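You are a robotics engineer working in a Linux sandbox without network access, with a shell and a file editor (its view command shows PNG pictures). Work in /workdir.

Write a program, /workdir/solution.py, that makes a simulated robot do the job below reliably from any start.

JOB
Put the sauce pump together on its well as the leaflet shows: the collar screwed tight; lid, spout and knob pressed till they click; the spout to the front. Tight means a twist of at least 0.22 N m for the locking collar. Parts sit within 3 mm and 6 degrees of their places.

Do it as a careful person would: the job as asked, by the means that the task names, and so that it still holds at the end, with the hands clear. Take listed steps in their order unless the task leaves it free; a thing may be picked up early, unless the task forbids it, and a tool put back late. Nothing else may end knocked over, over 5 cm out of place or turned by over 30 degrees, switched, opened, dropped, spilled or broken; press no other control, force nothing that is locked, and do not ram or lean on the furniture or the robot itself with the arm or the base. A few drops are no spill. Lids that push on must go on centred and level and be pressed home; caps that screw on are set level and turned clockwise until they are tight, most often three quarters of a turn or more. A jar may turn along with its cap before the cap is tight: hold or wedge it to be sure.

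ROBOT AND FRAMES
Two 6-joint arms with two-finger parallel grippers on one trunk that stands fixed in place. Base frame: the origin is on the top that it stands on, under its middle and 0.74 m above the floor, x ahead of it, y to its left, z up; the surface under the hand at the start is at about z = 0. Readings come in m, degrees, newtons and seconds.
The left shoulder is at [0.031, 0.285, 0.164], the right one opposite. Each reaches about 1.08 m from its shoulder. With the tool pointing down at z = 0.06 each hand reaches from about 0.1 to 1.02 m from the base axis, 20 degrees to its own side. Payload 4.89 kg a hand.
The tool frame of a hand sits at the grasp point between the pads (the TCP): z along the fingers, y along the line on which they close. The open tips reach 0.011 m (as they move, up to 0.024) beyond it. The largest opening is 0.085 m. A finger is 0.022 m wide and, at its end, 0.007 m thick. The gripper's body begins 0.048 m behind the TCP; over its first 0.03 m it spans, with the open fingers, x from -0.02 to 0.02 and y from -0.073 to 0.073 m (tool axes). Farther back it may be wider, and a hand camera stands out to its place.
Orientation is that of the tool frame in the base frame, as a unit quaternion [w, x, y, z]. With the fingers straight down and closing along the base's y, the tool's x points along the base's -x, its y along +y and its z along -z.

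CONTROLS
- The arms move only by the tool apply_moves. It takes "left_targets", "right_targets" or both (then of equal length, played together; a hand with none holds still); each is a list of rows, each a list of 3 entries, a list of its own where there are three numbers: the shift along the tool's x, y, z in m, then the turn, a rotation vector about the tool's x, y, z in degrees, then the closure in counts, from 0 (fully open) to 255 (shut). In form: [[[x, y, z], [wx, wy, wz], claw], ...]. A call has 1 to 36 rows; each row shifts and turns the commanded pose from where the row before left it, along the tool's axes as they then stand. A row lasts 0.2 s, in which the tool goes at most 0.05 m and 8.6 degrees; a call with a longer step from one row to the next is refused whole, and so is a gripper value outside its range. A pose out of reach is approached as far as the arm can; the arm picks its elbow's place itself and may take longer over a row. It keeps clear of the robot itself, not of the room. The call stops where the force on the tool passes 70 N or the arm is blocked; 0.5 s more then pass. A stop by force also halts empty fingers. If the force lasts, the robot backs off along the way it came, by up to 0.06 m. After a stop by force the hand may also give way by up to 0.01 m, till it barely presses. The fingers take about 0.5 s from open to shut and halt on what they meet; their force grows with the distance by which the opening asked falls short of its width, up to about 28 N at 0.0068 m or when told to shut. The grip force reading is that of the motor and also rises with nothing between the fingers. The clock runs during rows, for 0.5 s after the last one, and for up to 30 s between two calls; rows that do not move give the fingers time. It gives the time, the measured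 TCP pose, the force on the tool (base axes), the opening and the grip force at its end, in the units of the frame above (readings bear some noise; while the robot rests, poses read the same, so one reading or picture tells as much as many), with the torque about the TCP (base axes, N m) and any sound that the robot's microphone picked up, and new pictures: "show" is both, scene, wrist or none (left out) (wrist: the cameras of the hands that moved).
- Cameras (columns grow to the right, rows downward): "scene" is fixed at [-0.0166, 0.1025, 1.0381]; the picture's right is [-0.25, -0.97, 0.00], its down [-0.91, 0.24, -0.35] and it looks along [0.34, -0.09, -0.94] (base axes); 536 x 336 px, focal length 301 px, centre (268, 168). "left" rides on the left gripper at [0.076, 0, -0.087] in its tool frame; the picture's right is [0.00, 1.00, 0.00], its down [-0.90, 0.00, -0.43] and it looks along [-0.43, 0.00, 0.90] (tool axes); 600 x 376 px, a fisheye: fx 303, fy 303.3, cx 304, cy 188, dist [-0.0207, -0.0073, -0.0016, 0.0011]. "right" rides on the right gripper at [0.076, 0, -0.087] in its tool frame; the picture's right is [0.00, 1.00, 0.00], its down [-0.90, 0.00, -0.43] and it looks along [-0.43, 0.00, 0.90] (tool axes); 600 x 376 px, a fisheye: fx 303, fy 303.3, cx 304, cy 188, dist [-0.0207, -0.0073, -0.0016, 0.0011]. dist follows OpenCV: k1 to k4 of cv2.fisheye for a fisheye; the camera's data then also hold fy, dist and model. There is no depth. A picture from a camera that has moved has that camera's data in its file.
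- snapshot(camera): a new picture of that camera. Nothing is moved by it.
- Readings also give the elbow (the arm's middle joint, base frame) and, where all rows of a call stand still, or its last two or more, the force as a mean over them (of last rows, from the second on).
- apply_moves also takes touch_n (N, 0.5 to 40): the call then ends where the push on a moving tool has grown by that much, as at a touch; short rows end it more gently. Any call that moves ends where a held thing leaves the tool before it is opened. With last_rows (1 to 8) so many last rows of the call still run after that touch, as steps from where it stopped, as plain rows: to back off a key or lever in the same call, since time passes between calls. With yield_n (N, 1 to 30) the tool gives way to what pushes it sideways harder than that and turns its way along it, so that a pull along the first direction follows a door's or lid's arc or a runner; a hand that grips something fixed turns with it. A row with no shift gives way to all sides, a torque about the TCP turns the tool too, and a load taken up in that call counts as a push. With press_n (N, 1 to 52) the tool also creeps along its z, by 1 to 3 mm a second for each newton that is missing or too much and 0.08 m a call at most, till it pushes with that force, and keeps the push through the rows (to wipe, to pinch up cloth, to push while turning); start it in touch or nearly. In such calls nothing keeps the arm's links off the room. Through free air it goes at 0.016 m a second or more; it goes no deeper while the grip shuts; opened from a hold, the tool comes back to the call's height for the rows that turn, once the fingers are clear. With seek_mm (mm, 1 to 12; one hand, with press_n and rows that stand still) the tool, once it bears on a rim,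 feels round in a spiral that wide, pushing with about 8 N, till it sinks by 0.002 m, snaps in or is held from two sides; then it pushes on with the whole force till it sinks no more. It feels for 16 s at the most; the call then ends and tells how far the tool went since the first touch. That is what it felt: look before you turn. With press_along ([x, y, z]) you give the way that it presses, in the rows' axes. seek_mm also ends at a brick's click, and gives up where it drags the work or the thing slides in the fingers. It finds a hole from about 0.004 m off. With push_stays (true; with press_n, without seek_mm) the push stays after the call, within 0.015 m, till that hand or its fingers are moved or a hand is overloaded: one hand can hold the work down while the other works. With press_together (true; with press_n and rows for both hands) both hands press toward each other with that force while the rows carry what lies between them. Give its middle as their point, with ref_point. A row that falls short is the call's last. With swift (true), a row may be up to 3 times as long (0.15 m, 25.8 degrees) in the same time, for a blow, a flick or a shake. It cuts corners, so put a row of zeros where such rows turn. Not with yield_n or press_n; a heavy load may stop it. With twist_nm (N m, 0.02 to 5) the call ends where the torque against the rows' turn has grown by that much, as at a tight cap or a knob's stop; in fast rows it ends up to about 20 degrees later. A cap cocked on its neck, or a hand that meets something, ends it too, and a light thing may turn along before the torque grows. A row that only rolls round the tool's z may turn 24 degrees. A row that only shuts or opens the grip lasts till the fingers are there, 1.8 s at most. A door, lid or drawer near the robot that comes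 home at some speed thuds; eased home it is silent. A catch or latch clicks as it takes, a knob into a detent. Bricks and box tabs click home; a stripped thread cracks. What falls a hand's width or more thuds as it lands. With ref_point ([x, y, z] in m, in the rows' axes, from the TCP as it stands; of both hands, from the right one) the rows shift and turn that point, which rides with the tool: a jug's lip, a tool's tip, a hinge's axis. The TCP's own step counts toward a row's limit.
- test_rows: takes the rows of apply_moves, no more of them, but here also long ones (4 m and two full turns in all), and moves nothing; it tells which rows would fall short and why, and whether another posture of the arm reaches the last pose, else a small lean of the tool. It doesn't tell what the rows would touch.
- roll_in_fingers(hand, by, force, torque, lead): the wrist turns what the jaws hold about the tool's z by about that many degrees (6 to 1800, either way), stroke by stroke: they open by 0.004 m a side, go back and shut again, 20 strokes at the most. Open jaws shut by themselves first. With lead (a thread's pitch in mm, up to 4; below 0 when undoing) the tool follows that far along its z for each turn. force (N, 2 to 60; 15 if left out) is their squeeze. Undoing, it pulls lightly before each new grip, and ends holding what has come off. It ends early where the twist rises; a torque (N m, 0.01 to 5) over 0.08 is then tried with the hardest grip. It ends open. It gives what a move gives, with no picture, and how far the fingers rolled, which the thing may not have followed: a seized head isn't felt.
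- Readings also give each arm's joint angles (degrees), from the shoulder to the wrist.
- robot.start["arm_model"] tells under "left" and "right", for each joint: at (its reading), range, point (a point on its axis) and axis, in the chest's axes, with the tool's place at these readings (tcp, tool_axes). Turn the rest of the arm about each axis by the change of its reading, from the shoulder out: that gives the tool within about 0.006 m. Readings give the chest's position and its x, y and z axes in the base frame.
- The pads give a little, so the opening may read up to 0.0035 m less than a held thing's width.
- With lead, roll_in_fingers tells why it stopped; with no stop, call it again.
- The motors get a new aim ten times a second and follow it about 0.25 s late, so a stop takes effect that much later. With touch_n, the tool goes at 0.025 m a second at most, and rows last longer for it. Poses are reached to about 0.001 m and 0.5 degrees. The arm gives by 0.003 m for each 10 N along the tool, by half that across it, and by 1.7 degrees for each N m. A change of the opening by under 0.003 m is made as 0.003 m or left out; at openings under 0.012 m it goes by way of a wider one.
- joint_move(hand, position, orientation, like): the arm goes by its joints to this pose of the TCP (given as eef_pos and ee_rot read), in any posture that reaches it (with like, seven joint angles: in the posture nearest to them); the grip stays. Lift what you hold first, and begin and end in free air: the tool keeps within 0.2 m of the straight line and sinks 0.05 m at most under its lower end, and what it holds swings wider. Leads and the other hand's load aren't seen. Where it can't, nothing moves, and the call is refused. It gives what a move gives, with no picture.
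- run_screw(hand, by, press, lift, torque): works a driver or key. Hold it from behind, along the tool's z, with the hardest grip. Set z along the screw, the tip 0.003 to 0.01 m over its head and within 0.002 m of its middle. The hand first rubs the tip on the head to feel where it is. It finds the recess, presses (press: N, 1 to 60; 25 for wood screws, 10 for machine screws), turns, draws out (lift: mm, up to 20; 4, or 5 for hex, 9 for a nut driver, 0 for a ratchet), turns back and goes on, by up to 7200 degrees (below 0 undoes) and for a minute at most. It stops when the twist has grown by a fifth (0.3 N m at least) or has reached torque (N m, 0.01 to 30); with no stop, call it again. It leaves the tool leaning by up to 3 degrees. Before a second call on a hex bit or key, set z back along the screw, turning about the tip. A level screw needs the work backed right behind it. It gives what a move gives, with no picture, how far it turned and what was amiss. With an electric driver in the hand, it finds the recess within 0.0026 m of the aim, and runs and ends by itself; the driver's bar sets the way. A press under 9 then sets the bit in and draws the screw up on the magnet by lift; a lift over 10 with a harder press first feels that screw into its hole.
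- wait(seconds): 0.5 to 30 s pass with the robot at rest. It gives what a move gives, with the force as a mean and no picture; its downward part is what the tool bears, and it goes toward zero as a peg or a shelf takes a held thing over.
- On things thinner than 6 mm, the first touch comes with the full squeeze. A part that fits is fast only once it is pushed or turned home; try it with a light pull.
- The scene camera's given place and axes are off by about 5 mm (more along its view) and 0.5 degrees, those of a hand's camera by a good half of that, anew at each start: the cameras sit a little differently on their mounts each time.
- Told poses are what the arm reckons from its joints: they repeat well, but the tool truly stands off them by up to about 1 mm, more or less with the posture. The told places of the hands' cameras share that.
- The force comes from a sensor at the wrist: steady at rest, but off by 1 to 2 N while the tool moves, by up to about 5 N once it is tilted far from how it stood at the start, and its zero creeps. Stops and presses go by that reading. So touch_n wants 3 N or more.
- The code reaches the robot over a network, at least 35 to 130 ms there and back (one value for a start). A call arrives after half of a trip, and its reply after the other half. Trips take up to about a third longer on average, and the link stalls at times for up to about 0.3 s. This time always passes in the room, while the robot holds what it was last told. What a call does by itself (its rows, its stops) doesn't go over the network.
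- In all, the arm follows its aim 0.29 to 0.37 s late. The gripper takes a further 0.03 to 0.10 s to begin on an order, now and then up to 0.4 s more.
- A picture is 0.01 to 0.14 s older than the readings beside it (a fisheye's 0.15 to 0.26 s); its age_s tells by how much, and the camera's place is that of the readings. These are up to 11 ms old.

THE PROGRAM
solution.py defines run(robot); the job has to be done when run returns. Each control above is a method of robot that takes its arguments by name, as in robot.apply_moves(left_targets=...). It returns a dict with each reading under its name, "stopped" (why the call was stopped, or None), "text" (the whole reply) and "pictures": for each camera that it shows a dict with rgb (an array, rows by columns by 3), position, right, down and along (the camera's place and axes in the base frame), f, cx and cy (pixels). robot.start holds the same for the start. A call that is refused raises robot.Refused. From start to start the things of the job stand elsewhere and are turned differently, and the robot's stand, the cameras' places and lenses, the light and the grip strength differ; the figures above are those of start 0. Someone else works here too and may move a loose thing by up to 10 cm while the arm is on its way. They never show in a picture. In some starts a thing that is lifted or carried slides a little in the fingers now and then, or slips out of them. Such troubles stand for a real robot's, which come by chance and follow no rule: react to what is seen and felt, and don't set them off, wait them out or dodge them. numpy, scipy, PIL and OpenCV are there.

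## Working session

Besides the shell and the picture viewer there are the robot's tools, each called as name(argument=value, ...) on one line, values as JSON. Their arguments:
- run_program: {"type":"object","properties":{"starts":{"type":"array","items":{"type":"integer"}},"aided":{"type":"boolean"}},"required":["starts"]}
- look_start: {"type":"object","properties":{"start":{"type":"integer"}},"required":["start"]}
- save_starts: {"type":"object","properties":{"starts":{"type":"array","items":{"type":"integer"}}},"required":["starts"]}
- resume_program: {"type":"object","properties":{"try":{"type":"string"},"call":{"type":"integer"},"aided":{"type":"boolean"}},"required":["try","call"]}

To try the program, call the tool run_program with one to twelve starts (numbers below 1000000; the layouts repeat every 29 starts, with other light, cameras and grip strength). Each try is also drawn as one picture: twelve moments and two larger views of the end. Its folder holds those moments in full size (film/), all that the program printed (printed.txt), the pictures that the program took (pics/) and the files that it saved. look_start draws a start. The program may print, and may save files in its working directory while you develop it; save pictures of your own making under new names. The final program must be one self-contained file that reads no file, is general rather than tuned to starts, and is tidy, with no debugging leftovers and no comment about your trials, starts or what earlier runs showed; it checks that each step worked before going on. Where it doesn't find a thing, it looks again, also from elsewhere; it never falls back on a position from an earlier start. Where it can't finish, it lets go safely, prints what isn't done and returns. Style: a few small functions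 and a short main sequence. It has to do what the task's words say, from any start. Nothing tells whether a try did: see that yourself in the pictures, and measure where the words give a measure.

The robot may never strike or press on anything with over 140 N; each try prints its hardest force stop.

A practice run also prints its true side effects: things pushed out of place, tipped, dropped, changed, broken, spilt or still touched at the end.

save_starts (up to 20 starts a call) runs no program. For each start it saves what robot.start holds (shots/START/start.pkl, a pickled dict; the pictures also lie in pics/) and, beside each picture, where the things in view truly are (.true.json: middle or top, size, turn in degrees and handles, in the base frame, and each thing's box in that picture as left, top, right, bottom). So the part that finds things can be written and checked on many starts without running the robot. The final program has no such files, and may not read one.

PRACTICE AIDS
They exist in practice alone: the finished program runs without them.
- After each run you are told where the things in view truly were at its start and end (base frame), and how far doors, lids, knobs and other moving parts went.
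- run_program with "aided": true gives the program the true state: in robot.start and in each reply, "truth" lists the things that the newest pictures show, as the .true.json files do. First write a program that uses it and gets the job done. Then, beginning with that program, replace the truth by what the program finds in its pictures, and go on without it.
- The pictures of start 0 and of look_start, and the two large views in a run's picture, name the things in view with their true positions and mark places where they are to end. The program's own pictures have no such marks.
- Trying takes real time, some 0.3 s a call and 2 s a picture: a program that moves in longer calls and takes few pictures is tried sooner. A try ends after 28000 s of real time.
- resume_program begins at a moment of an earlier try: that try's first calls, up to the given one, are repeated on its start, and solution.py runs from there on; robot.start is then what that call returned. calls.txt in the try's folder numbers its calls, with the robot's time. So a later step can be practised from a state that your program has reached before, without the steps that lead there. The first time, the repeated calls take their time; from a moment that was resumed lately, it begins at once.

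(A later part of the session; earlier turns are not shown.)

```bash
cd /workdir; cat src/70_look.py src/75_plan.py
```

```text
# ---------------------------------------------------------------- looking round

TABLE_CELLS = grid((0, -0.72), (0.55, 0.73), 0.04).reshape(-1, 3) + 0.01 * Z
LIKELY, SURE = 0.25, 0.33


class Bench:
    """The two arms, and what is known of the things before them."""

    def __init__(self, robot):
        reading = dict(robot.start)
        self.obstacles, self.places, self.table = {"table": [block(shift(z=-1), 3, 3, 1)]}, {}, None
        self.arms = left, right = [Arm(robot, side, reading, self.obstacles) for side in SIDES]
        left.other, right.other = right, left
        self.need, self.fitted = np.ones(len(TABLE_CELLS)), []

    def note(self, name, place):
        shape = KINDS[name].shape
        solids = WELL_WALLS + shape[1:] if name == "well" else shape + BOARD_PEGS * (name in BOARDS)
        self.places[name], self.obstacles[name] = place, [solid.obstacle(place) for solid in solids]

    def forget(self, name):
        self.places.pop(name, None)
        self.obstacles.pop(name, None)
        self.fitted = [other for other in self.fitted if other != name]

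    def lose(self, name, point):
        """A part is missing, most likely near this point: all of the table needs looking at again."""
        self.forget(name)
        self.need = 0.1 + np.exp(-(length((TABLE_CELLS - point)[:, :2]) / 0.17) ** 2)

    def view(self, arm, picture=None):
        self.need *= 1 - 0.65 * sight(arm, arm.joints, TABLE_CELLS)
        return View(arm, picture or arm.call("snapshot", camera=arm.side)["pictures"][arm.side])


def framing(arm, joints, points):
    """For rows of joint angles, how well (0 to 1) each of the points lies in the camera's picture."""
    cameras = posture(arm.side, joints)[0] @ CAMERA
    away = points - cameras[:, None, :3, 3]
    local = away @ cameras[:, :3, :3]
    across, down = np.moveaxis(unit(local[..., :2]), -1, 0) * np.degrees(np.arccos(unit(local)[..., 2]))
    good = (np.abs(across) < 49) & (down > -33) & (down < np.where(np.abs(across) < 12, 25, 6))
    return good * (unit(away)[..., 2] < -0.4) * np.clip((0.75 - length(away)) / 0.3, 0, 1)


def sight(arm, joints, points):
    """Like framing for one row, but 0 for points that the arms, the mast or the well hide."""
    tools, links = posture(arm.side, joints)
    eye, framed = (tools[0] @ CAMERA)[:3, 3], framing(arm, joints, points)[0]
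    good, (others, radii) = framed > 0, arm.other.spheres(arm.other.joints, load=False)
    radii = 1.1 * np.r_[LINK_RADII[:OUTER_SPHERES], radii].clip(0, 0.072)
    good[good] = ~shaded(eye, points[good], np.vstack([links[0, :OUTER_SPHERES], others[0]]), radii)
    rays = points[good, None] + unit(eye - points[good])[:, None] * np.arange(0.02, 0.25, 0.012)[:, None]
    good[good] = np.min([distance_to(part, rays).min(-1) for part in MAST[:3] + arm.obstacles.get("well", [])], 0) > 0.004
    return good * framed


def lookouts(arm, need, keep_swing):
    """Joint angles of free, high poses from which the camera looks down on what is in need of a picture."""
    rng = np.random.default_rng()
    places, yaws, leans = (rng.uniform(low, high, (5000 if keep_swing else 600, np.size(low)))
                           for low, high in (((0.08, -0.7, 0.22), (0.6, 0.7, 0.38)), (-180, 180), (170, 200)))
    tools = np.tile(np.eye(4), (len(places), 1, 1))
    tools[:, :3] = np.dstack([Rotation.from_euler("ZY", np.c_[yaws, leans], degrees=True).as_matrix(), places])
    joints = joints_for(arm.side, tools)
    joints = joints[np.abs(joints[:, 0] - arm.joints[0]) < (8 if keep_swing else 360)]
    joints[:, 0] = arm.joints[0] if keep_swing else joints[:, 0]
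    joints = joints[np.minimum(arm.clearance(joints), arm.gap_to_other(joints, arm.other.joints)) > 0.012]
    return joints[np.argsort(-framing(arm, joints, TABLE_CELLS) @ need)[:50]]


def look_round(bench, arms, count, interest=1.0, keep_swing=False):
    """Take up to count pictures, each of as much as can be of the table's parts that are in need of one."""
    views = []
    for _ in range(count):
        need = bench.need * interest
        options = [(sight(arm, joints, TABLE_CELLS) @ need * (1 - effort(arm, joints) / 6), arm, joints)
                   for arm in arms for joints in lookouts(arm, need, keep_swing)]
        for _, arm, joints in sorted(options, key=lambda option: -option[0]):
            path = arm.route(arm.joints, joints, arm.other.joints)
            if path is not None and not (keep_swing and np.ptp(path[:, 0]) > 2):
                arm.run_path(path)
                views.append(bench.view(arm))
                break
    return views


def effort(arm, joints):
    """How far the arm has to go to reach these joint angles; about 1 for a move across the table."""
    return np.abs((joints - arm.joints) / (100, 150, 150, 300, 300, 300)).sum(-1)


def look_at(bench, arms, point, distance, slants):
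    """Take pictures of a point from nearby, one for each slant and each from another side, as far as can be."""
    views, around = [], point + 0.015 * np.array([0 * X, X, Y, -X, -Y])
    for slant in slants:
        taken, options = [unit(view.camera[:2, 3] - point[:2]) for view in views], []
        for arm, farther, steeper in itertools.product(arms, (0, 0.04, 0.09, 0.16), (0, 12, -12, 24)):
            tools = (shift(*point) @ YAWS @ DOWN @ turn(Y, steeper - slant) @ shift(z=-distance - farther)
                     @ turn(Y, 16) @ shift(*-CAMERA[:3, 3]))
            joints = joints_for(arm.side, tools)
            crowded = ~(arm.gap_to_other(joints, arm.other.joints) > 0.01)
            sameness = np.max([-YAWS[:, :2, 0] @ way for way in taken] + [np.zeros(len(YAWS))], 0)
            costs = effort(arm, joints) + 25 * farther + abs(steeper) / 15 + 4 * sameness + crowded
            free = (arm.clearance(joints) > 0.008) & ~(crowded & bool(arm.other.part))
            options += [(cost, arm, tool, there) for cost, tool, there in zip(costs[free], tools[free], joints[free])]
        options = [(cost - 8 * (sight(arm, there, around) > 0) @ (0.6, 0.1, 0.1, 0.1, 0.1), arm, tool)
                   for cost, arm, tool, there in sorted(options, key=lambda option: option[0])[:200]]
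        for _, arm, tool in sorted(options, key=lambda option: option[0])[:12]:
            if arm.travel(tool):
                views.append(bench.view(arm))
                break
    return views


def measure_table(bench, views):
    """Note how far the table has been seen to reach, and keep the arms from the walls behind it and to its left."""
    cells = grid((-0.2, -1.1), (0.9, 1.1), 0.015).reshape(-1, 3)
    beige = cells[evidence([(view, view.free) for view in views], "beige", cells) > 0.6]
    bench.table = np.percentile(beige[:, :2], (0.5, 99.5), axis=0)
    back, side = np.maximum(bench.table[1] + (0.01, 0.08), (0.67, 0.62))
    bench.obstacles["walls"] = [block(shift(back + 0.5), 0.5, 2, 2), block(shift(y=side + 0.5), 2, 0.5, 2)]


def find_all(bench, views):
    """Find each thing anew, leaving out what those before it explain. Returns how surely each was found."""
    measure_table(bench, views)
    found, scores = {}, {}
    for name in KINDS:
        place, scores[name] = search(name, views, bench.table, found, bench.table)
        if scores[name] > LIKELY:
            found[name] = place
            bench.note(name, place)
    return scores


def calibrate_arms(bench):
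    """Learn from pictures of the well how each camera sits on its hand, and how far the two arms disagree."""
    views, wells = [], []
    for arm in bench.arms:
        own = look_at(bench, [arm], bench.places["well"][:3, 3] + WELL_RIM * Z, 0.2, (12, 40, 20, 40))
        if len(own) < 2:
            raise Trouble(f"the {arm.side} arm cannot look at the well")
        wells.append(calibrate(KINDS["well"].shape, bench.places["well"], own))
        views += own
    middle = np.mean(wells, 0)[:3, 3] * (1, 1, 0)
    for arm, well in zip(bench.arms, wells):
        arm.offset = shift(*middle - well[:3, 3])
    return views, shift(*middle) @ turn(Z, yaw_of(np.mean(wells, 0)))


def survey(bench, robot):
    """Find everything. The shoulders sweep low over the table, so they stay still until it has been seen round them."""
    views = [bench.view(arm, robot.start["pictures"][arm.side]) for arm in bench.arms]
    bench.obstacles["leaflet"] = [block(shift(0.7, 0, 0.13), 0.25, 0.65, 0.14)]
    measure_table(bench, views)
    for arm in bench.arms:
        near = length((TABLE_CELLS - SHOULDER * MIRROR[arm.side][:3])[:, :2]) < 0.27
        views += look_round(bench, [arm], 2, np.where(near, 1, 0.05), keep_swing=True)
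    for _ in range(4):
        if find_all(bench, views)["well"] > SURE:
            break
        views += look_round(bench, bench.arms, 3)
    else:
        raise Trouble("the well was not found")
    close_views, well = calibrate_arms(bench)
    views += close_views + look_round(bench, bench.arms, 4)
    scores = find_all(bench, views)
    bench.note("well", well)
    for name in STEPS:
        if scores[name] < SURE:
            with contextlib.suppress(Trouble):
                locate(bench, name)


def locate(bench, name):
    """Find exactly where a part is from nearby, looking further afield if it is not where it was last known."""
    kind, views = KINDS[name], []
    for attempt in range(6):
        if name in bench.places:
            centre = kind.centre(bench.places[name])
            close = look_at(bench, bench.arms, centre, 0.16 + kind.size / 3, (12, 12) if inside_well(centre, bench.places) else (15, 40))
            reach = 0.02 + kind.size / 2
            place, score = search(name, close, bench.table, bench.places, (centre - reach, centre + reach), may_lean=True)
            if score > SURE:
                bench.note(name, place)
                return close
            bench.lose(name, centre)
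            views += close
        views = views[-8:] + look_round(bench, bench.arms, 1 + min(attempt, 3))
        place, score = search(name, views, bench.table, bench.places, bench.table, may_lean=attempt > 1)
        if score > LIKELY:
            bench.note(name, place)
    raise Trouble(f"the {name} was not found")


# ---------------------------------------------------------------- choosing grips

PAD_HALF = 0.011


def grips(name):
    """Hand poses in a part's frame that pinch it across its axis, the hand leaning by up to a right angle."""
    frames = [shift(offset - 0.009 * np.sin(lean), 0, floor + PAD_HALF * abs(np.sin(lean))) @ turn(Y, np.degrees(lean))
              for lean in np.radians(range(-90, 91, 15)) for floor in STEPS[name].floors for offset in (0, -0.005, 0.005)]
    return (YAWS[:, None] @ np.array(frames) @ DOWN @ shift(z=-tip_reach(KINDS[name].width))).reshape(-1, 4, 4)


def bite(kind, place, tools):
    """How far in from the pads' edges they would touch the part."""
    solid = kind.shape[0]
    axis = np.linspace(-Z, Z, 25) * (solid.half[2] - 0.002) * (solid.kind != "ball")
    local = (mapped(place @ solid.frame, axis) - tools[:, None, :3, 3]) @ tools[:, :3, :3]
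    return np.minimum(PAD_HALF - np.abs(local[..., 0]), tip_reach(kind.width) - local[..., 2]).max(-1)


def room_for(arm, ways, opening, ignore=()):
    """The least clearance of the hand over several arrays of poses, for each index."""
    return np.min([arm.clearance(joints_for(arm.side, tools), hand_spheres(opening), ignore) for tools in ways], 0)


def grip_room(arm, name, place, tools, spare):
    """How far the hand, open by spare more than the part's width, could be off at these poses and still grip it."""
    kind = KINDS[name]
    room = bite(kind, place, tools) - 0.002
    for opening in (kind.width + spare, kind.width + 0.005):
        good = room > -0.02
        room[good] = np.minimum(room[good], room_for(arm, [tools[good]], opening))
    return room


def wriggle(arm, name, place, tool, spare):
    """Search round a hand pose that is short of room for one that has more."""
    rng, kind = np.random.default_rng(0), KINDS[name]
    pivot, room = shift(z=tip_reach(kind.width) - 0.004), -1
    for scale in 0.7 ** np.arange(8):
        steps = rng.normal(size=(150, 6)) * (0.003, 0.002, 0.002, 0.08, 0.12, 0.12) * scale
        tools = np.array([tool] + [tool @ pivot @ nudge(step) @ inverse(pivot) for step in steps])
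        askew = np.abs(tools[:, :3, 1] @ place[:3, 2]) * (kind.shape[0].kind != "ball")
        rooms = grip_room(arm, name, place, tools, spare) - 0.05 * np.maximum(askew - 0.1, 0)
        tool, room = tools[rooms.argmax()], rooms.max()
    return room, tool


def grip_options(bench, name):
    """Arms, hand poses and spare openings for gripping a part, the best first."""
    kind, place = KINDS[name], bench.places[name]
    tools = place @ grips(name)
    tools = tools[(tools[:, 2, 2] < 0.01) & (bite(kind, place, tools) > 0.003)]
    leans = np.arccos(-(tools[:, :3, 2] @ np.c_[Z, place[:3, 2]]).clip(-1, 1))
    merits = 300 * np.minimum(bite(kind, place, tools), 0.008) - (leans + leans ** 2) @ (0.7, 0.4)
    for spare in (0.016, 0.008):
        options, rooms = [], [grip_room(arm, name, place, tools, spare) for arm in bench.arms]
        for arm, room in zip(bench.arms, rooms):
            good = room > 0.0003
            ease = room_for(arm, [tools[good], shift(z=0.11) @ tools[good]], kind.width + spare, (name, "table"))
            grades = (merits[good] + 150 * np.minimum(ease, 0.012) + 500 * np.minimum(room[good], 0.0018)
                      - 0.2 * effort(arm, joints_for(arm.side, tools[good])))
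            options += [(grade, arm, tool) for grade, tool in zip(grades[ease > 0], tools[good][ease > 0])]
        yield from ((arm, tool, spare) for _, arm, tool in sorted(options, key=lambda option: -option[0]))
    options = [(*wriggle(arm, name, place, tools[index], spare), arm)
               for arm, room in zip(bench.arms, rooms) for index in np.argsort(-room)[:4]]
    yield from ((arm, tool, spare) for room, tool, arm in sorted(options, key=lambda option: -option[0]) if room > -0.001)


def put_options(arm, name, held, targets):
    """The hand poses, the best first, that bring a held part to one of the targets with room above and behind."""
    tools = targets @ inverse(held)
    ways = [shift(z=height) @ tools for height in (0.006, 0.05, 0.11)] + [tools @ shift(z=-back) for back in (0.04, 0.08)]
    opening = KINDS[name].width + 0.012
    good = room_for(arm, ways, opening, (name,)) > 0.002
    ease = room_for(arm, [way[good] for way in ways[1:3]], opening, (name,))
    costs = effort(arm, joints_for(arm.side, tools[good])) - 100 * np.minimum(ease, 0.015)
    return tools[good][np.argsort(costs)]


def plan_grip(bench, name, targets, height):
    """The arm, hand pose and spare opening with which a part can be taken from height above and brought to a target."""
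    can_put, blocked = {}, 0
    for arm, tool, spare in grip_options(bench, name):
        held = inverse(tool) @ bench.places[name]
        key = (arm.side, *np.round(held[:3, 2], 1), *np.round(held[:3, 3] * 100))
        if key not in can_put:
            can_put[key] = len(put_options(arm, name, held, targets)) > 0
        if can_put[key] and blocked < 12:
            if arm.way_to(shift(z=height) @ tool, [tool]) is not None:
                return arm, tool, spare
            blocked += 1
    return None


def free_places(bench, name):
    """Poses in which a part may be set down on the table, well away from all else."""
    cells = TABLE_CELLS[(np.abs(TABLE_CELLS - (0.3, 0, 0)) < (0.17, 0.58, 1)).all(-1)]
    things = MAST + [part for other, parts in bench.obstacles.items() if other not in (name, "table") for part in parts]
    gaps = np.min([distance_to(part, cells) for part in things]
                  + [length((cells - SHOULDER * MIRROR[side][:3])[:, :2]) - 0.16 for side in SIDES], 0)
    spots = []
    for _ in range(4):
        if gaps.max() > KINDS[name].size / 2 + 0.02:
            spots.append(shift(*cells[gaps.argmax(), :2]))
            gaps[length(cells - cells[gaps.argmax()]) < 0.12] = 0
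    return (np.reshape(spots, (-1, 1, 4, 4)) @ YAWS[::2]).reshape(-1, 4, 4)
```

```bash
cd /workdir; cat src/80_handle.py src/85_job.py
```

```text
# ---------------------------------------------------------------- taking things up and putting them down

def check_grip(arm):
    """Make sure by the fingers' opening that the part is in the hand."""
    if abs(arm.opening - KINDS[arm.part].width) > 0.005:
        raise Trouble(f"the {arm.part} is not in the {arm.side} hand")


def take(bench, name, targets):
    """Grip and lift a part so that it can be brought to one of the targets. Returns the arm, or None if neither can."""
    views = [] if name in bench.fitted else locate(bench, name)
    kind, place = KINDS[name], bench.places[name]
    height = 0.11 if name in bench.fitted or inside_well(kind.centre(place), bench.places) else 0.055
    plan = plan_grip(bench, name, targets, height)
    if plan is None:
        return None
    arm, tool, spare = plan
    if not arm.travel(shift(z=height) @ tool, [tool]):
        raise Trouble(f"there is no way to the {name}")
    if views and not still_there(bench, name, bench.view(arm), views):
        bench.lose(name, place[:3, 3])
        raise Trouble(f"the {name} has moved")
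    arm.open_to(kind.width + spare)
    arm.glide(shift(z=height) @ tool)
    arm.glide(tool, 0.005, touch_n=6)
    if arm.tool[2, 3] - tool[2, 3] > 0.004:
        raise Trouble(f"the hand met something on its way to the {name}")
    arm.open_to(0)
    arm.part, arm.held = name, inverse(tool) @ place
    bench.forget(name)
    check_grip(arm)
    arm.rise(height, 0.01)
    check_grip(arm)
    return arm


def still_there(bench, name, view, earlier):
    """Whether a new view shows a part where the earlier ones did."""
    kind, place = KINDS[name], bench.places[name]
    screens = [(WELL_WALLS, bench.places["well"])]
    if len(Edges(kind.shape, place, view, screens).points) < 15:
        return True
    now, before = (fit(kind.shape, place, views, (0.001, 0.001, 0.001, 0.01, 0.01, 0.01), None, screens, rounds=1)[1]
                   for views in ([view], earlier))
    return now > 0.5 * before


def measure_held(bench, arm, doubt):
    """See with both cameras how the part sits in the fingers. Unless in doubt, only a plain sign counts as its having swung."""
    kind, place = KINDS[arm.part], arm.tool @ arm.held
    views = [bench.view(arm)] + look_at(bench, [arm.other], place[:3, 3] - 0.005 * Z, 0.15 + kind.size / 2, (62,))
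    pads = arm.tool @ shift(z=tip_reach(kind.width) - 0.008)
    screens = [(KINDS[name].shape, bench.places[name]) for name in bench.fitted]
    slid = [shift(z=-by) @ place for by in (0, 0.004, 0.008)]
    swung = slid[:2] + [pads @ turn(Y, by) @ inverse(pads) @ place for by in (10, -10, 22, -22)]
    seen, sharpness = best_fit(kind.shape, slid, views, (0.001, 0.0007, 0.0012, 0.006, 0.008, 0.006), pads, screens)
    if arm.part != "ball":
        other, sharper = best_fit(kind.shape, swung, views, (0.003, 0.001, 0.003, 0.015, 0.07, 0.03), pads, screens)
        seen = other if sharper > sharpness * (1.07 if doubt else 1.28) else seen
    check_grip(arm)
    arm.held = inverse(arm.tool) @ seen
    return views


def hover(bench, arm, targets, height, doubt=False):
    """Hold the part exactly so high above one of the targets. Returns the hand's pose at that target, and the last views."""
    for _ in range(3):
        for tool in put_options(arm, arm.part, arm.held, targets)[:6]:
            if arm.travel(shift(z=height) @ tool, [tool, tool @ shift(z=-0.08)]):
                break
        else:
            raise Trouble(f"there is no way to bring the {arm.part} to its place")
        check_grip(arm)
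        target, before = tool @ arm.held, arm.held
        views = measure_held(bench, arm, doubt)
        tool = target @ inverse(arm.held)
        if length(arm.held[:3, 3] - before[:3, 3]) < 0.008 and length(rotation_between(before, arm.held)) < 8:
            break
    if not arm.travel(shift(z=height) @ tool, [tool, tool @ shift(z=-0.08)]):
        raise Trouble(f"there is no way to bring the {arm.part} to its place")
    arm.glide(shift(z=height) @ tool)
    return tool, views


def lower(arm, tool):
    """Bring the hand straight down to tool, feeling for the way in if the part lands on a rim. True if it got there."""
    for feel in (False, True, False):
        arm.rise(tool[2, 3] - arm.tool[2, 3] - 0.001, 0.004, touch_n=6)
        if arm.tool[2, 3] - tool[2, 3] < 0.0025:
            return True
        if feel:
            arm.rows(arm.still(4), press_n=8, seek_mm=4, press_along=(-arm.tool[2, :3]).tolist())
    return False


def let_go(bench, arm):
    """Open the fingers, note where the part was left, and back the hand off."""
    name, place = arm.part, arm.tool @ arm.held
    arm.open_to(KINDS[name].width + 0.012)
    arm.part = None
    bench.note(name, place)
    arm.glide(arm.tool @ shift(z=-0.08))
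    arm.open_to(WIDEST)


def set_down(bench, arm, targets):
    """Put the held part on the table."""
    lower(arm, hover(bench, arm, targets, 0.04)[0])
    let_go(bench, arm)


def move_aside(bench, name):
    """Stand a part on a free place of the table or, failing that, lay it there."""
    for rest in KINDS[name].rests[:2]:
        targets = free_places(bench, name) @ rest
        arm = take(bench, name, targets)
        if arm:
            return set_down(bench, arm, targets)
    raise Trouble(f"neither hand can take the {name}")


def free_hands(bench):
    """After trouble: put down what a hand still holds, and get the open hands up from the things."""
    for arm in bench.arms:
        if arm.part and abs(arm.opening - KINDS[arm.part].width) < 0.005:
            arm.rise(max(0.25 - arm.tool[2, 3], 0.04))
            set_down(bench, arm, free_places(bench, arm.part))
        if arm.part:
            bench.lose(arm.part, arm.tool[:3, 3])
            arm.part = None
            arm.open_to(arm.opening + 0.01)
        if arm.claw:
            arm.rise(max(0.15 - arm.tool[2, 3], 0.05))
            arm.open_to(WIDEST)


def persist(bench, step, *arguments, tries=5):
    """Do a step, and after trouble do it again."""
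    for attempt in range(tries):
        try:
            free_hands(bench)
            return step(bench, *arguments)
        except Trouble:
            if attempt == tries - 1:
                raise


# ---------------------------------------------------------------- the job

TIGHT, PITCH, STROKE = 0.42, 0.003, 160


def on_well(bench, height):
    return bench.places["well"] @ shift(z=height)


def stack_top(bench):
    return max(mapped(bench.places[name], KINDS[name].points)[:, 2].max() for name in ["well", *bench.fitted])


def press(arm, limit):
    """Push down in small steps until a click has been heard and the push is firm again, or the push reaches limit."""
    free = arm.read("force")[2]
    for _ in range(10):
        arm.rise(-0.0015)
        if arm.read("force")[2] - free > (10 if arm.clicked else limit):
            break


def reach_over(bench, tools, height, then=()):
    """Bring one of the arms to height above one of the hand poses, which must have room. Returns the arm and that pose."""
    options = [(effort(arm, joints_for(arm.side, tool)), arm, tool) for arm in bench.arms
               for tool in tools[room_for(arm, [tools, shift(z=height) @ tools], 0.05, bench.fitted) > 0.008]]
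    for _, arm, tool in sorted(options, key=lambda option: option[0])[:10]:
        if arm.travel(shift(z=height) @ tool, [tool, *then]):
            arm.glide(shift(z=height) @ tool)
            return arm, tool
    raise Trouble("neither hand can get over the pump")


def press_with_tips(bench):
    """Press all that is on the well home, with the finger tips on its top."""
    opening = 0.006 if "plunger" in bench.fitted else 0.032
    arm, _ = reach_over(bench, on_well(bench, stack_top(bench)) @ YAWS @ DOWN @ shift(z=-tip_reach(opening)), 0.03)
    arm.open_to(opening)
    arm.rise(-0.04, 0.003, touch_n=4)
    arm.clicked = arm.popped = arm.other.popped = False
    press(arm, 35)
    arm.rise(0.06)
    arm.open_to(WIDEST)


def inspect(bench, name):
    """Look at a part on the pump. Returns its pose as seen, and how sharply it showed."""
    kind, place = KINDS[name], bench.places[name]
    top = mapped(place, kind.points)[:, 2].max()
    views = look_at(bench, bench.arms, on_well(bench, top)[:3, 3], 0.15 + kind.size / 2, (55, 55))
    screens = [(KINDS[other].shape, bench.places[other]) for other in ["well", *bench.fitted] if other != name]
    guesses = [shift(z=height) @ place for height in (0, 0.005, 0.011, -0.006)]
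    guesses += [place @ turn(Z, yaw) for yaw in (8, -8, 16, -16, 24, -24) if name == "spout"]
    return best_fit(kind.shape, guesses, views, (0.002, 0.002, 0.003, 0.03, 0.03, 0.06), pose(position=kind.centre(place)), screens)


def check_seat(bench, name, height):
    """Make sure by looking that a part sits upright on the well's axis at that height."""
    place, sharpness = inspect(bench, name)
    seat = on_well(bench, height)
    off = place[:3, 3] - seat[:3, 3]
    if sharpness < 0.2:
        bench.lose(name, seat[:3, 3])
        raise Trouble(f"the {name} is not on the pump")
    if length(off[:2]) > 0.006 or not -0.006 < off[2] < 0.003 or tilt_of(place) > 7:
        bench.note(name, place)
        raise Trouble(f"the {name} does not sit in its place")
    bench.note(name, seat @ turn(Z, yaw_of(inverse(seat) @ place)))


def spout_swing(bench):
    """By how many degrees the spout points counterclockwise of the front, which is the side of the well that faces the robot."""
    return yaw_of(inverse(bench.places["well"] @ turn(Z, 180)) @ bench.places["spout"]) if "spout" in bench.fitted else 0


def true_up(bench):
    """The plunger has play: pinch the pump's top from two sides to stand it on the axis, and turn the spout to the front."""
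    width = KINDS["knob" if "knob" in bench.fitted else "plunger"].width
    tools = on_well(bench, stack_top(bench) - 0.013) @ YAWS @ DOWN @ shift(z=-tip_reach(width))
    arm, tool = reach_over(bench, tools, 0.04, then=tools[::3])
    swing = spout_swing(bench)
    arm.open_to(width + 0.018)
    arm.roll_to(-swing / 2)
    arm.glide(pose(arm.tool[:3, :3], tool[:3, 3] + 0.04 * Z))
    arm.glide(pose(arm.tool[:3, :3], tool[:3, 3]), 0.005, touch_n=6)
    for first in (True, False):
        arm.open_to(0)
        if abs(arm.opening - width) > 0.005:
            raise Trouble("the top of the pump is not between the fingers")
        if first and abs(swing) > 2:
            arm.roll_to(arm.roll + swing)
            bench.note("spout", bench.places["spout"] @ turn(Z, -swing))
        arm.open_to(width + 0.018)
        if first:
            arm.roll_to(arm.roll - np.copysign(90, swing))
            arm.glide(pose(arm.tool[:3, :3], tool[:3, 3]))
    arm.rise(0.05)
    arm.open_to(WIDEST)


def stem_offset(bench, views):
    """The spout's weight tips the plunger a little: how far its stem stands off the well's axis."""
    place, stem = bench.places["spout"], 0.043 * Z[None]
    screens = [(KINDS[arm.part].shape, arm.tool @ arm.held) for arm in bench.arms if arm.part]
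    guesses = [shift(x, y) @ place for x, y in ((0, 0), (0.003, 0), (-0.003, 0), (0, 0.003), (0, -0.003))]
    seen = best_fit(KINDS["spout"].shape[:2], guesses, views, (0.001, 0.001, 0.001, 0.025, 0.025, 0.001),
                    on_well(bench, 0.135), screens)[0]
    return (mapped(seen, stem) - mapped(place, stem))[0, :2]


def insert(bench, arm, targets):
    """Bring the held part down into its place."""
    height = stack_top(bench) + 0.014 - STEPS[arm.part].brought
    for doubt in (False, True):
        tool, views = hover(bench, arm, targets, height, doubt)
        off = stem_offset(bench, views) if arm.part == "knob" else np.zeros(2)
        if off.any():
            arm.glide(shift(*off, height) @ tool)
        arm.clicked = False
        if lower(arm, tool):
            if off.any():
                arm.glide(shift(*-off) @ arm.tool)
            return check_grip(arm)
        arm.rise(tool[2, 3] + height - arm.tool[2, 3])
    raise Trouble(f"the {arm.part} does not go in")


def fit_part(bench, name):
    """Take a part, put it in its place on the well, and see that it sits."""
    step = STEPS[name]
    if name in ("collar", "ring", "spout") and name not in bench.fitted:
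        true_up(bench)
    targets = on_well(bench, step.brought) @ (YAWS[::6] if name == "lid" else YAWS)
    arm = take(bench, name, targets)
    if arm is None:
        move_aside(bench, name)
        raise Trouble(f"the {name} had to be gripped anew")
    insert(bench, arm, targets)
    if step.clicks:
        press(arm, 24)
    let_go(bench, arm)
    seat = step.brought if name == "collar" else step.seat
    bench.note(name, shift(z=seat - bench.places[name][2, 3]) @ bench.places[name])
    bench.fitted.append(name)
    if step.clicks and not arm.clicked:
        press_with_tips(bench)
    if name not in ("ball", "spring"):
        check_seat(bench, name, seat)


def turn_collar(arm):
    """Grip the collar, follow its thread for one stroke or until it is tight, and let go. Returns the last twist."""
    width = KINDS["collar"].width
    slack = arm.read("torque")[2]
    arm.open_to(0)
    if abs(arm.opening - width) > 0.005:
        raise Trouble("the collar is not between the fingers")
    if arm.roll_to(STROKE / 2, PITCH, twist_nm=0.3)["stopped"]:
        for _ in range(8):
            arm.roll_to(arm.roll + 2)
            if arm.read("torque")[2] - slack > TIGHT:
                break
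    twist = arm.read("torque")[2] - slack
    arm.open_to(width + 0.012)
    arm.roll_to(-STROKE / 2, PITCH)
    return twist


def screw_collar(bench):
    """Screw the collar down. The fingers only just reach it past the plunger's rod, so each stroke ends with the palm at the rod."""
    tools = on_well(bench, stack_top(bench) - 0.048) @ YAWS @ DOWN
    arm, tool = reach_over(bench, tools, 0.07, then=tools[::3])
    arm.open_to(KINDS["collar"].width + 0.012)
    arm.roll_to(-STROKE / 2)
    arm.glide(pose(arm.tool[:3, :3], tool[:3, 3] + 0.01 * Z), 0.005, touch_n=6)
    arm.rise(-0.015, 0.001, touch_n=3)
    if abs(arm.tool[2, 3] - tool[2, 3]) > 0.0045:
        raise Trouble("the hand does not come down on the plunger")
    arm.rise(PITCH * STROKE / 360 + 0.0003)
    tight = any(turn_collar(arm) > TIGHT for _ in range(14))
    arm.rise(0.075)
    arm.open_to(WIDEST)
    if not tight:
        raise Trouble("the collar does not get tight")
    bench.note("collar", on_well(bench, STEPS["collar"].seat))
    check_seat(bench, "collar", STEPS["collar"].seat)


def aim_spout(bench):
    """Leave the pump upright with its spout to the front."""
    for _ in range(3):
        true_up(bench)
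        check_seat(bench, "spout", STEPS["spout"].seat)
        if abs(spout_swing(bench)) < 3:
            return
    raise Trouble("the spout does not point to the front")


def empty_well(bench):
    for name in STEPS:
        if name in bench.places and inside_well(KINDS[name].centre(bench.places[name]), bench.places):
            persist(bench, move_aside, name)


def run(robot):
    bench = Bench(robot)
    try:
        survey(bench, robot)
        empty_well(bench)
        for name in STEPS:
            persist(bench, fit_part, name)
            if name == "collar":
                persist(bench, screw_collar, tries=2)
            if any(arm.popped for arm in bench.arms):
                persist(bench, press_with_tips, tries=2)
        persist(bench, aim_spout, tries=2)
        print("The pump is put together.")
    except (Trouble, robot.Refused) as trouble:
        with contextlib.suppress(Trouble, robot.Refused):
            free_hands(bench)
        print(f"Not done: {trouble}. Still to fit: {', '.join(name for name in STEPS if name not in bench.fitted) or 'nothing'}.")
```

```bash
cd /workdir; cat src/40_view.py src/50_shape.py
```

```text
# ---------------------------------------------------------------- pictures

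CAMERA = shift(0.076, 0, -0.087) @ turn(Y, -25.5) @ turn(Z, 90)


class View:
    """A picture of a hand camera: its slopes, what colour each pixel has, and where the robot does not block it."""

    def __init__(self, arm, picture):
        self.arm, self.picture = arm, picture
        axes = Rotation.from_matrix(np.column_stack([picture[name] for name in ("right", "down", "along")]))
        self.told = pose(axes.as_matrix(), picture["position"])
        self.rays = lens_rays(picture)
        self.free = self.unblocked()
        light, warm, cool = tones(picture["rgb"], self.free > 0)
        self.colours = colour_maps(light, warm, cool)
        blend = np.dstack([np.exp(0.6 * light), np.clip(warm, -0.5, 0.5), 1.5 * np.clip(cool, -0.4, 0.5)]).astype(np.float32)
        self.slopes = [cv2.Scharr(blend, -1, *order, scale=1 / 32) for order in ((1, 0), (0, 1))]

    def unblocked(self):
        """Which pixels show neither the arms nor the mast nor the black corners of the picture."""
        arm, fingers = self.arm, hand_spheres(self.arm.opening)[:-4]
        own, others = posture(arm.side, arm.joints)[1][0, :OUTER_SPHERES], arm.other.spheres(arm.other.joints, load=False)
        mast = np.vstack([np.linspace((0, 0, 0.02), (-0.156, 0, 0.8), 25), np.linspace((-0.11, 0, 0.12), (0.04, 0, 0.12), 6)])
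        centres = np.vstack([own, others[0][0], mast, mapped(arm.tool, fingers[:, :3])]) - self.camera[:3, 3]
        radii = np.r_[LINK_RADII[:OUTER_SPHERES], others[1], 0.055, 0.05, [0.035] * 29, fingers[:, 3] + 0.0015].clip(0, 0.072)
        free = cv2.resize((self.rays[..., 2] > 0.5).astype(np.uint8), self.picture["rgb"].shape[1::-1])
        angles = np.linspace(0, 2 * np.pi, 16, endpoint=False)[:, None]
        for centre, radius in zip(centres, radii):
            if length(centre) > radius and centre @ self.camera[:3, 2] > 0:
                across = unit(np.cross(centre, (0.6, 0.1, 0.8)))
                rim = np.cos(angles) * across + np.sin(angles) * np.cross(unit(centre), across)
                rim = centre + rim * radius / np.sqrt(1 - radius ** 2 / (centre @ centre))
                cv2.fillPoly(free, [self.project(self.camera[:3, 3] + rim).astype(np.int32)], 0)
        return cv2.erode(free, np.ones((5, 5)), borderValue=0, borderType=cv2.BORDER_CONSTANT)

    @property
    def camera(self):
        return self.arm.offset @ self.told @ self.arm.mount

    def project(self, points):
        """Where points lie in the picture (column, row)."""
        lens, local = self.picture, mapped(inverse(self.camera), points)
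        radius = np.maximum(length(local[..., :2]), 1e-9)
        angle = np.arctan2(radius, local[..., 2])
        bent = angle * np.polyval([*lens["dist"][::-1], 1], np.minimum(angle, 1.5) ** 2)
        return local[..., :2] * (bent / radius)[..., None] * (lens["f"], lens["fy"]) + (lens["cx"], lens["cy"])

    def show(self, colour, points, usable):
        """How much (0 to 1) of the colour is seen at the points, and the weight that this view of them deserves."""
        columns, rows = np.clip(self.project(points) + 0.5, 0, np.subtract(usable.shape[::-1], 1)).astype(int).T
        away = points - self.camera[:3, 3]
        return self.colours[colour][rows, columns] / 255, usable[rows, columns] * np.minimum(0.1 / dot(away, away), 2)


def lens_rays(lens):
    """The unit ray of every second pixel of a fisheye, in the camera's frame."""
    rows, columns = np.indices(lens["rgb"].shape[:2])[:, ::2, ::2] + 0.5
    flat = np.dstack([(columns - lens["cx"]) / lens["f"], (rows - lens["cy"]) / lens["fy"]])
    angles = np.linspace(0, 1.5, 500)
    angle = np.interp(length(flat), angles * np.polyval([*lens["dist"][::-1], 1], angles ** 2), angles)
    return np.dstack([unit(flat) * np.sin(angle)[..., None], np.cos(angle)]).astype(np.float32)


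def tones(rgb, free):
    """Lightness, redness and blueness of each pixel, measured from those of the table's beige."""
    logs = np.log(cv2.GaussianBlur(rgb.astype(np.float32), (0, 0), 0.6) + 12)
    light, warm, cool = logs.mean(-1), logs[..., 0] - logs[..., 1], logs[..., 2] - logs[..., :2].mean(-1)
    table = free & (light > 4) & (cool > -0.45) & (np.abs(warm - 0.06) < 0.15)
    table = table & (np.abs(cool - np.percentile(cool[table], 8) - 0.02) < 0.04) if table.any() else light > 0
    return [part - np.median(part[table]) for part in (light, warm, cool)]


def colour_maps(light, warm, cool):
    """How surely (0 to 255) each pixel has each colour. Inside the dark well only what glints counts as grey."""
    def ramp(values, zero, one):
        return np.clip((values - zero) / (one - zero), 0, 1)

    def background(values, span):
        return (cv2.medianBlur((255 * ramp(values, -span, span)).astype(np.uint8), 41) / 127.5 - 1) * span

    blue, red, backdrop = ramp(cool, 0.35, 0.55), ramp(warm, 0.3, 0.6), background(light, 3)
    grey = ramp(cool, 0.03, 0.09) * (1 - cv2.dilate(blue, np.ones((3, 3)))) * (1 - red)
    dull = ramp(backdrop, -0.3, -0.5) * ramp(background(cool, 0.5), 0.04, 0.1) * ramp(light - backdrop, 0.3, 0.12)
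    maps = {"blue": blue, "red": red, "yellow": ramp(cool, -0.15, -0.4) * (1 - red), "grey": grey * (1 - dull),
            "dark": grey * ramp(light, -0.1, -0.4), "beige": ramp(np.abs(cool), 0.06, 0.04) * ramp(np.abs(warm), 0.08, 0.05)}
    return {name: (255 * part).astype(np.uint8) for name, part in maps.items()}


def shaded(eye, points, centres, radii):
    """Which points the spheres hide from the eye."""
    rays, centres = points - eye, centres - eye
    reach = length(rays)[:, None]
    along = (rays / reach) @ centres.T
    return ((dot(centres, centres) - along ** 2 < radii ** 2) & (along > 0.03) & (along < reach)).any(-1)


# ---------------------------------------------------------------- shapes, and how they show in a picture

class Solid:
    """A piece of a thing: a tube, box or flattened ball round the z axis of its frame, from height low to high."""

    def __init__(self, kind, size, low, high, bore=0.0, frame=np.eye(4)):
        self.kind, self.bore = kind, bore / 2
        self.half = np.r_[np.broadcast_to(size, 2), high - low] / 2
        self.frame = frame @ shift(z=(low + high) / 2)

    def obstacle(self, place):
        return block(place @ self.frame, *self.half, 0 if self.kind == "box" else self.half[0])

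    def hull(self, grow=0.0):
        """Points all over the surface, grown by so much."""
        cube = np.array([point for point in itertools.product((-1, -0.5, 0, 0.5, 1), repeat=3) if np.abs(point).max() == 1])
        if self.kind == "tube":
            cube[:, :2] = unit(cube[:, :2])
        return mapped(self.frame, (unit(cube) if self.kind == "ball" else cube) * (self.half + grow))

    def spheres(self):
        """Spheres (x, y, z, radius) that roughly fill it."""
        radius = max(self.half.min(), 0.008)
        inner = np.maximum(self.half - radius, 0)
        centres = np.array(list(itertools.product(*(np.linspace(-a, a, 1 + int(np.ceil(a / radius))) for a in inner))))
        return np.c_[mapped(self.frame, centres), np.full(len(centres), radius)]

    def hit(self, eye, rays, shrink=0.0):
        """Where unit rays enter (inf if they miss), the normals there, and which of them go into the bore."""
        half = self.half - shrink
        eye, rays = mapped(inverse(self.frame), eye[None])[0] / half, rays @ self.frame[:3, :3] / half + 1e-9
        enter, leave = -eye / rays - 1 / np.abs(rays), -eye / rays + 1 / np.abs(rays)
        normals = -np.sign(rays) * np.eye(3)[enter.argmax(-1)]
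        if self.kind != "box":
            curved = np.array([1, 1, self.kind == "ball"])
            a, b, c = dot(rays * curved, rays), rays @ (eye * curved), eye @ (eye * curved) - 1
            root = np.sqrt(np.maximum(b * b - a * c, 0))
            enter[:, :2], leave[:, :2] = ((-b - root) / a)[:, None], ((-b + root) / a)[:, None]
            normals = np.where(enter[:, :1] >= enter[:, 2:], unit((eye + enter[:, :1] * rays) * curved / half), -np.sign(rays) * Z)
        enter, leave = enter.max(-1), leave.min(-1)
        across = ((eye + enter[:, None] * rays) * half)[:, :2]
        inside = (np.abs(across).max(-1) if self.kind == "box" else length(across)) < self.bore
        return np.where((enter < leave) & (enter > 0), enter, np.inf), normals @ self.frame[:3, :3].T, inside

    def outline(self, eye, spacing):
        """Points on the edges and on the silhouette as seen from eye, with their tangents."""
        eye = mapped(inverse(self.frame), eye[None])[0] / self.half
        circles, lines, bore = [], [], self.bore / self.half[0]
        if self.kind == "ball":
            across = unit(np.cross(eye, (1, 0.1, 0.01)))
            circles.append((eye / (eye @ eye), np.sqrt(max(1 - 1 / (eye @ eye), 0)), across, unit(np.cross(eye, across))))
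        elif self.kind == "tube":
            circles += [(end * Z, radius, X, Y) for end in (-1, 1) for radius in (1, bore) if radius]
            bearing, spread = np.arctan2(eye[1], eye[0]), np.arccos(1 / max(length(eye[:2]), 1))
            sides = [np.cos(a) * X + np.sin(a) * Y for a in (bearing - spread, bearing + spread) if spread > 0.6]
            lines += [(side - Z, side + Z) for side in sides]
        else:
            square = np.array([X + Y, Y - X, -X - Y, X - Y])
            loops = [square - Z, square + Z] + [square * bore + Z] * int(bore > 0)
            lines += [(loop[i - 1], loop[i]) for loop in loops for i in range(4)] + list(zip(loops[0], loops[1]))
        points, tangents = [], []
        for centre, radius, u, v in circles:
            count = max(8, int(2 * np.pi * radius * self.half[0] / spacing))
            angles = np.linspace(0, 2 * np.pi, count, endpoint=False)[:, None]
            points.append(centre + radius * (np.cos(angles) * u + np.sin(angles) * v))
            tangents.append(np.cos(angles) * v - np.sin(angles) * u)
        for a, b in lines:
            points.append(np.linspace(a, b, 2 + int(length((b - a) * self.half) / spacing))[1:-1])
            tangents.append(np.tile(b - a, (len(points[-1]), 1)))
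        return mapped(self.frame, np.vstack(points) * self.half), unit(np.vstack(tangents) * self.half) @ self.frame[:3, :3].T


tube, box, ball = (functools.partial(Solid, kind) for kind in ("tube", "box", "ball"))


def pipe(diameter, start, end):
    """A tube between two points (x, z) of the plane y = 0."""
    way = np.subtract(end, start)
    return tube(diameter, 0, length(way), frame=shift(start[0], 0, start[1]) @ turn(Y, np.degrees(np.arctan2(*way))))


def cast(shape, place, eye, rays, shrink=0.0):
    """For each ray the depth of the shape, its normal there, and whether the ray goes into a bore."""
    hits = [solid.hit(mapped(inverse(place), eye[None])[0], rays @ place[:3, :3], shrink) for solid in shape]
    depths, normals, inside = (np.array(part) for part in zip(*hits))
    first = depths.argmin(0), np.arange(len(rays))
    return depths[first], normals[first] @ place[:3, :3].T, inside[first]


def sample(image, spots):
    """The image's values at fractional pixel places; zero outside it."""
    flat = spots.reshape(-1, spots.shape[-2], 2).astype(np.float32)
    return cv2.remap(image, flat, None, cv2.INTER_LINEAR).reshape(spots.shape[:-1] + image.shape[2:])


class Edges:
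    """The visible outline of a shape in one view, and the picture's edge strength across it."""

    OFFSETS = np.arange(-16, 16.1, 0.5)

    def __init__(self, shape, place, view, screens=()):
        eye = view.camera[:3, 3]
        local_eye = mapped(inverse(place), eye[None])[0]
        spacing = max(3 * length(local_eye) / view.picture["f"], max(solid.half[:2].max() for solid in shape) / 30)
        points, tangents = (np.vstack(part) for part in zip(*(solid.outline(local_eye, spacing) for solid in shape)))
        world = mapped(place, points)
        spots, rays = view.project(world), unit(world - eye)
        shown = sample(view.free, spots[None])[0] > 0
        for screen, where in [(shape, place), *screens]:
            shown &= cast(screen, where, eye, rays, 0.0002)[0] > length(world - eye)
        along = view.project(mapped(place, points + 1e-4 * tangents)) - spots
        shown &= length(along) * length(world - eye) > 0.25e-4 * view.picture["f"]
        self.view, self.points, self.spots = view, points[shown], spots[shown]
        self.normals = unit(along[shown]) @ np.array([[0, 1], [-1, 0]])
        self.strength = np.zeros((0, len(self.OFFSETS)))
        if shown.any():
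            probes = self.spots[:, None] + self.OFFSETS[:, None] * self.normals[:, None]
            across, down = (sample(slope, probes) for slope in view.slopes)
            steep = length(across * self.normals[:, None, None, 0] + down * self.normals[:, None, None, 1])
            total = np.sqrt(dot(across, across) + dot(down, down)) + 1e-6
            self.strength = (steep / total) ** 4 * steep / (steep + 0.05)

    def displaced(self, place):
        """How far across itself each outline point lies in the picture if the shape is at place."""
        return dot(self.view.project(mapped(place, self.points)) - self.spots, self.normals)


def strength_at(strength, offsets):
    index = np.clip((offsets - Edges.OFFSETS[0]) * 2, 0, len(Edges.OFFSETS) - 1.001)
    low, rows = index.astype(int), np.arange(len(strength))
    return strength[rows, low] * (1 + low - index) + strength[rows, low + 1] * (index - low)


def nearest_edges(strength, offsets, reach=1.5):
    """The offsets of the strongest edges within reach of the given ones, and their strengths."""
    inner = strength[:, 1:-1]
    peaks = (inner >= strength[:, :-2]) & (inner > strength[:, 2:]) & (np.abs(Edges.OFFSETS[1:-1] - offsets[:, None]) <= reach)
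    best, rows = (inner * peaks).argmax(-1), np.arange(len(strength))
    before, top, after = (strength[rows, best + i] for i in range(3))
    return Edges.OFFSETS[best + 1] + 0.25 * (after - before) / np.maximum(2 * top - before - after, 1e-6), top * peaks[rows, best]


def best_step(strength, jacobian, prior, search):
    """The step (in units of its spread) that lays outlines best on edges: a random search, then least squares."""
    rng, step = np.random.default_rng(0), np.zeros(len(prior))
    spread = np.linalg.cholesky(np.linalg.inv(jacobian.T @ jacobian / len(jacobian) / 6 ** 2 + np.eye(len(prior))))
    for scale in search:
        trials = step + np.vstack([0 * step, scale * rng.normal(size=(400, len(prior))) @ spread.T])
        merit = strength_at(strength, trials @ jacobian.T).sum(-1) - 0.5 * dot(trials + prior, trials + prior)
        step = trials[merit.argmax()]
    for _ in range(5):
        edges, weights = nearest_edges(strength, jacobian @ step)
        weights = weights / (1 + ((edges - jacobian @ step) / 0.6) ** 2)
        step = np.linalg.solve(jacobian.T * weights @ jacobian + np.eye(len(prior)), jacobian.T @ (weights * edges) - prior)
    return step


def fit(shape, place, views, spread, axes=None, screens=(), rounds=3):
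    """Refine a shape's pose on the edges in the views. It may be off by about spread (m, radians) along and about
    axes (those of the base if left out). Returns the pose and the mean edge strength on its outline."""
    pivot = pose(position=place[:3, 3]) if axes is None else axes
    spread, total = np.asarray(spread, float), np.zeros(6)

    def moved(step):
        return pivot @ nudge(step * spread) @ inverse(pivot) @ place

    for search in ((1, 1, 0.6, 0.3, 0.15), (0.5, 0.3, 0.15), (0.15,), ())[:rounds]:
        edges = [Edges(shape, moved(total), view, screens) for view in views]
        if sum(len(edge.points) for edge in edges) < 10:
            return place, 0.0
        strength = np.vstack([edge.strength for edge in edges])
        jacobian = np.column_stack([np.concatenate([edge.displaced(moved(total + 0.01 * unit_step)) for edge in edges]) / 0.01
                                    for unit_step in np.eye(6)])
        step = best_step(strength, jacobian, total, search)
        total = total + step
    return moved(total), float(strength_at(strength, jacobian @ step).mean())


def best_fit(shape, guesses, views, spread, axes=None, screens=()):
    """Like fit, from the best of several first guesses."""
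    rough = max((fit(shape, guess, views, spread, axes, screens, rounds=1) for guess in guesses), key=lambda result: result[1])
    return fit(shape, rough[0], views, spread, axes, screens)


def calibrate(shape, place, views):
    """Find how the camera really sits on its hand from views of one upright thing. Returns that thing's pose."""
    arm, start = views[0].arm, views[0].arm.mount
    spread, total = np.array([0.004] * 3 + [0.006] * 3 + [0.004, 0.004, 0.0005, 0.02]), np.zeros(10)

    def apply(step):
        arm.mount = start @ nudge((step * spread)[:6])
        return place @ nudge(np.insert((step * spread)[6:], 3, (0, 0)))

    targets = []
    for view in views:
        guesses = [shift(x, y) @ place for x, y in itertools.product((-0.009, 0, 0.009), repeat=2)]
        targets.append(Edges(shape, best_fit(shape, guesses, [view], (0.004, 0.004, 0.006, 0.006, 0.006, 0.01))[0], view))
    for attempt in range(4):
        if attempt > 1:
            targets = [Edges(shape, apply(total), view) for view in views]
        edges, weights = nearest_edges(np.vstack([edge.strength for edge in targets]),
                                       np.zeros(sum(len(edge.points) for edge in targets)))
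        now, *others = (np.concatenate([edge.displaced(apply(step)) for edge in targets])
                        for step in [total, *(total + 0.01 * np.eye(10))])
        jacobian = (np.array(others) - now).T / 0.01
        weights = weights / (1 + ((edges - (now if attempt else 0)) / 0.6) ** 2)
        total = total + np.linalg.solve(jacobian.T * weights @ jacobian + np.eye(10), jacobian.T @ (weights * (edges - now)) - total)
    return apply(total)
```

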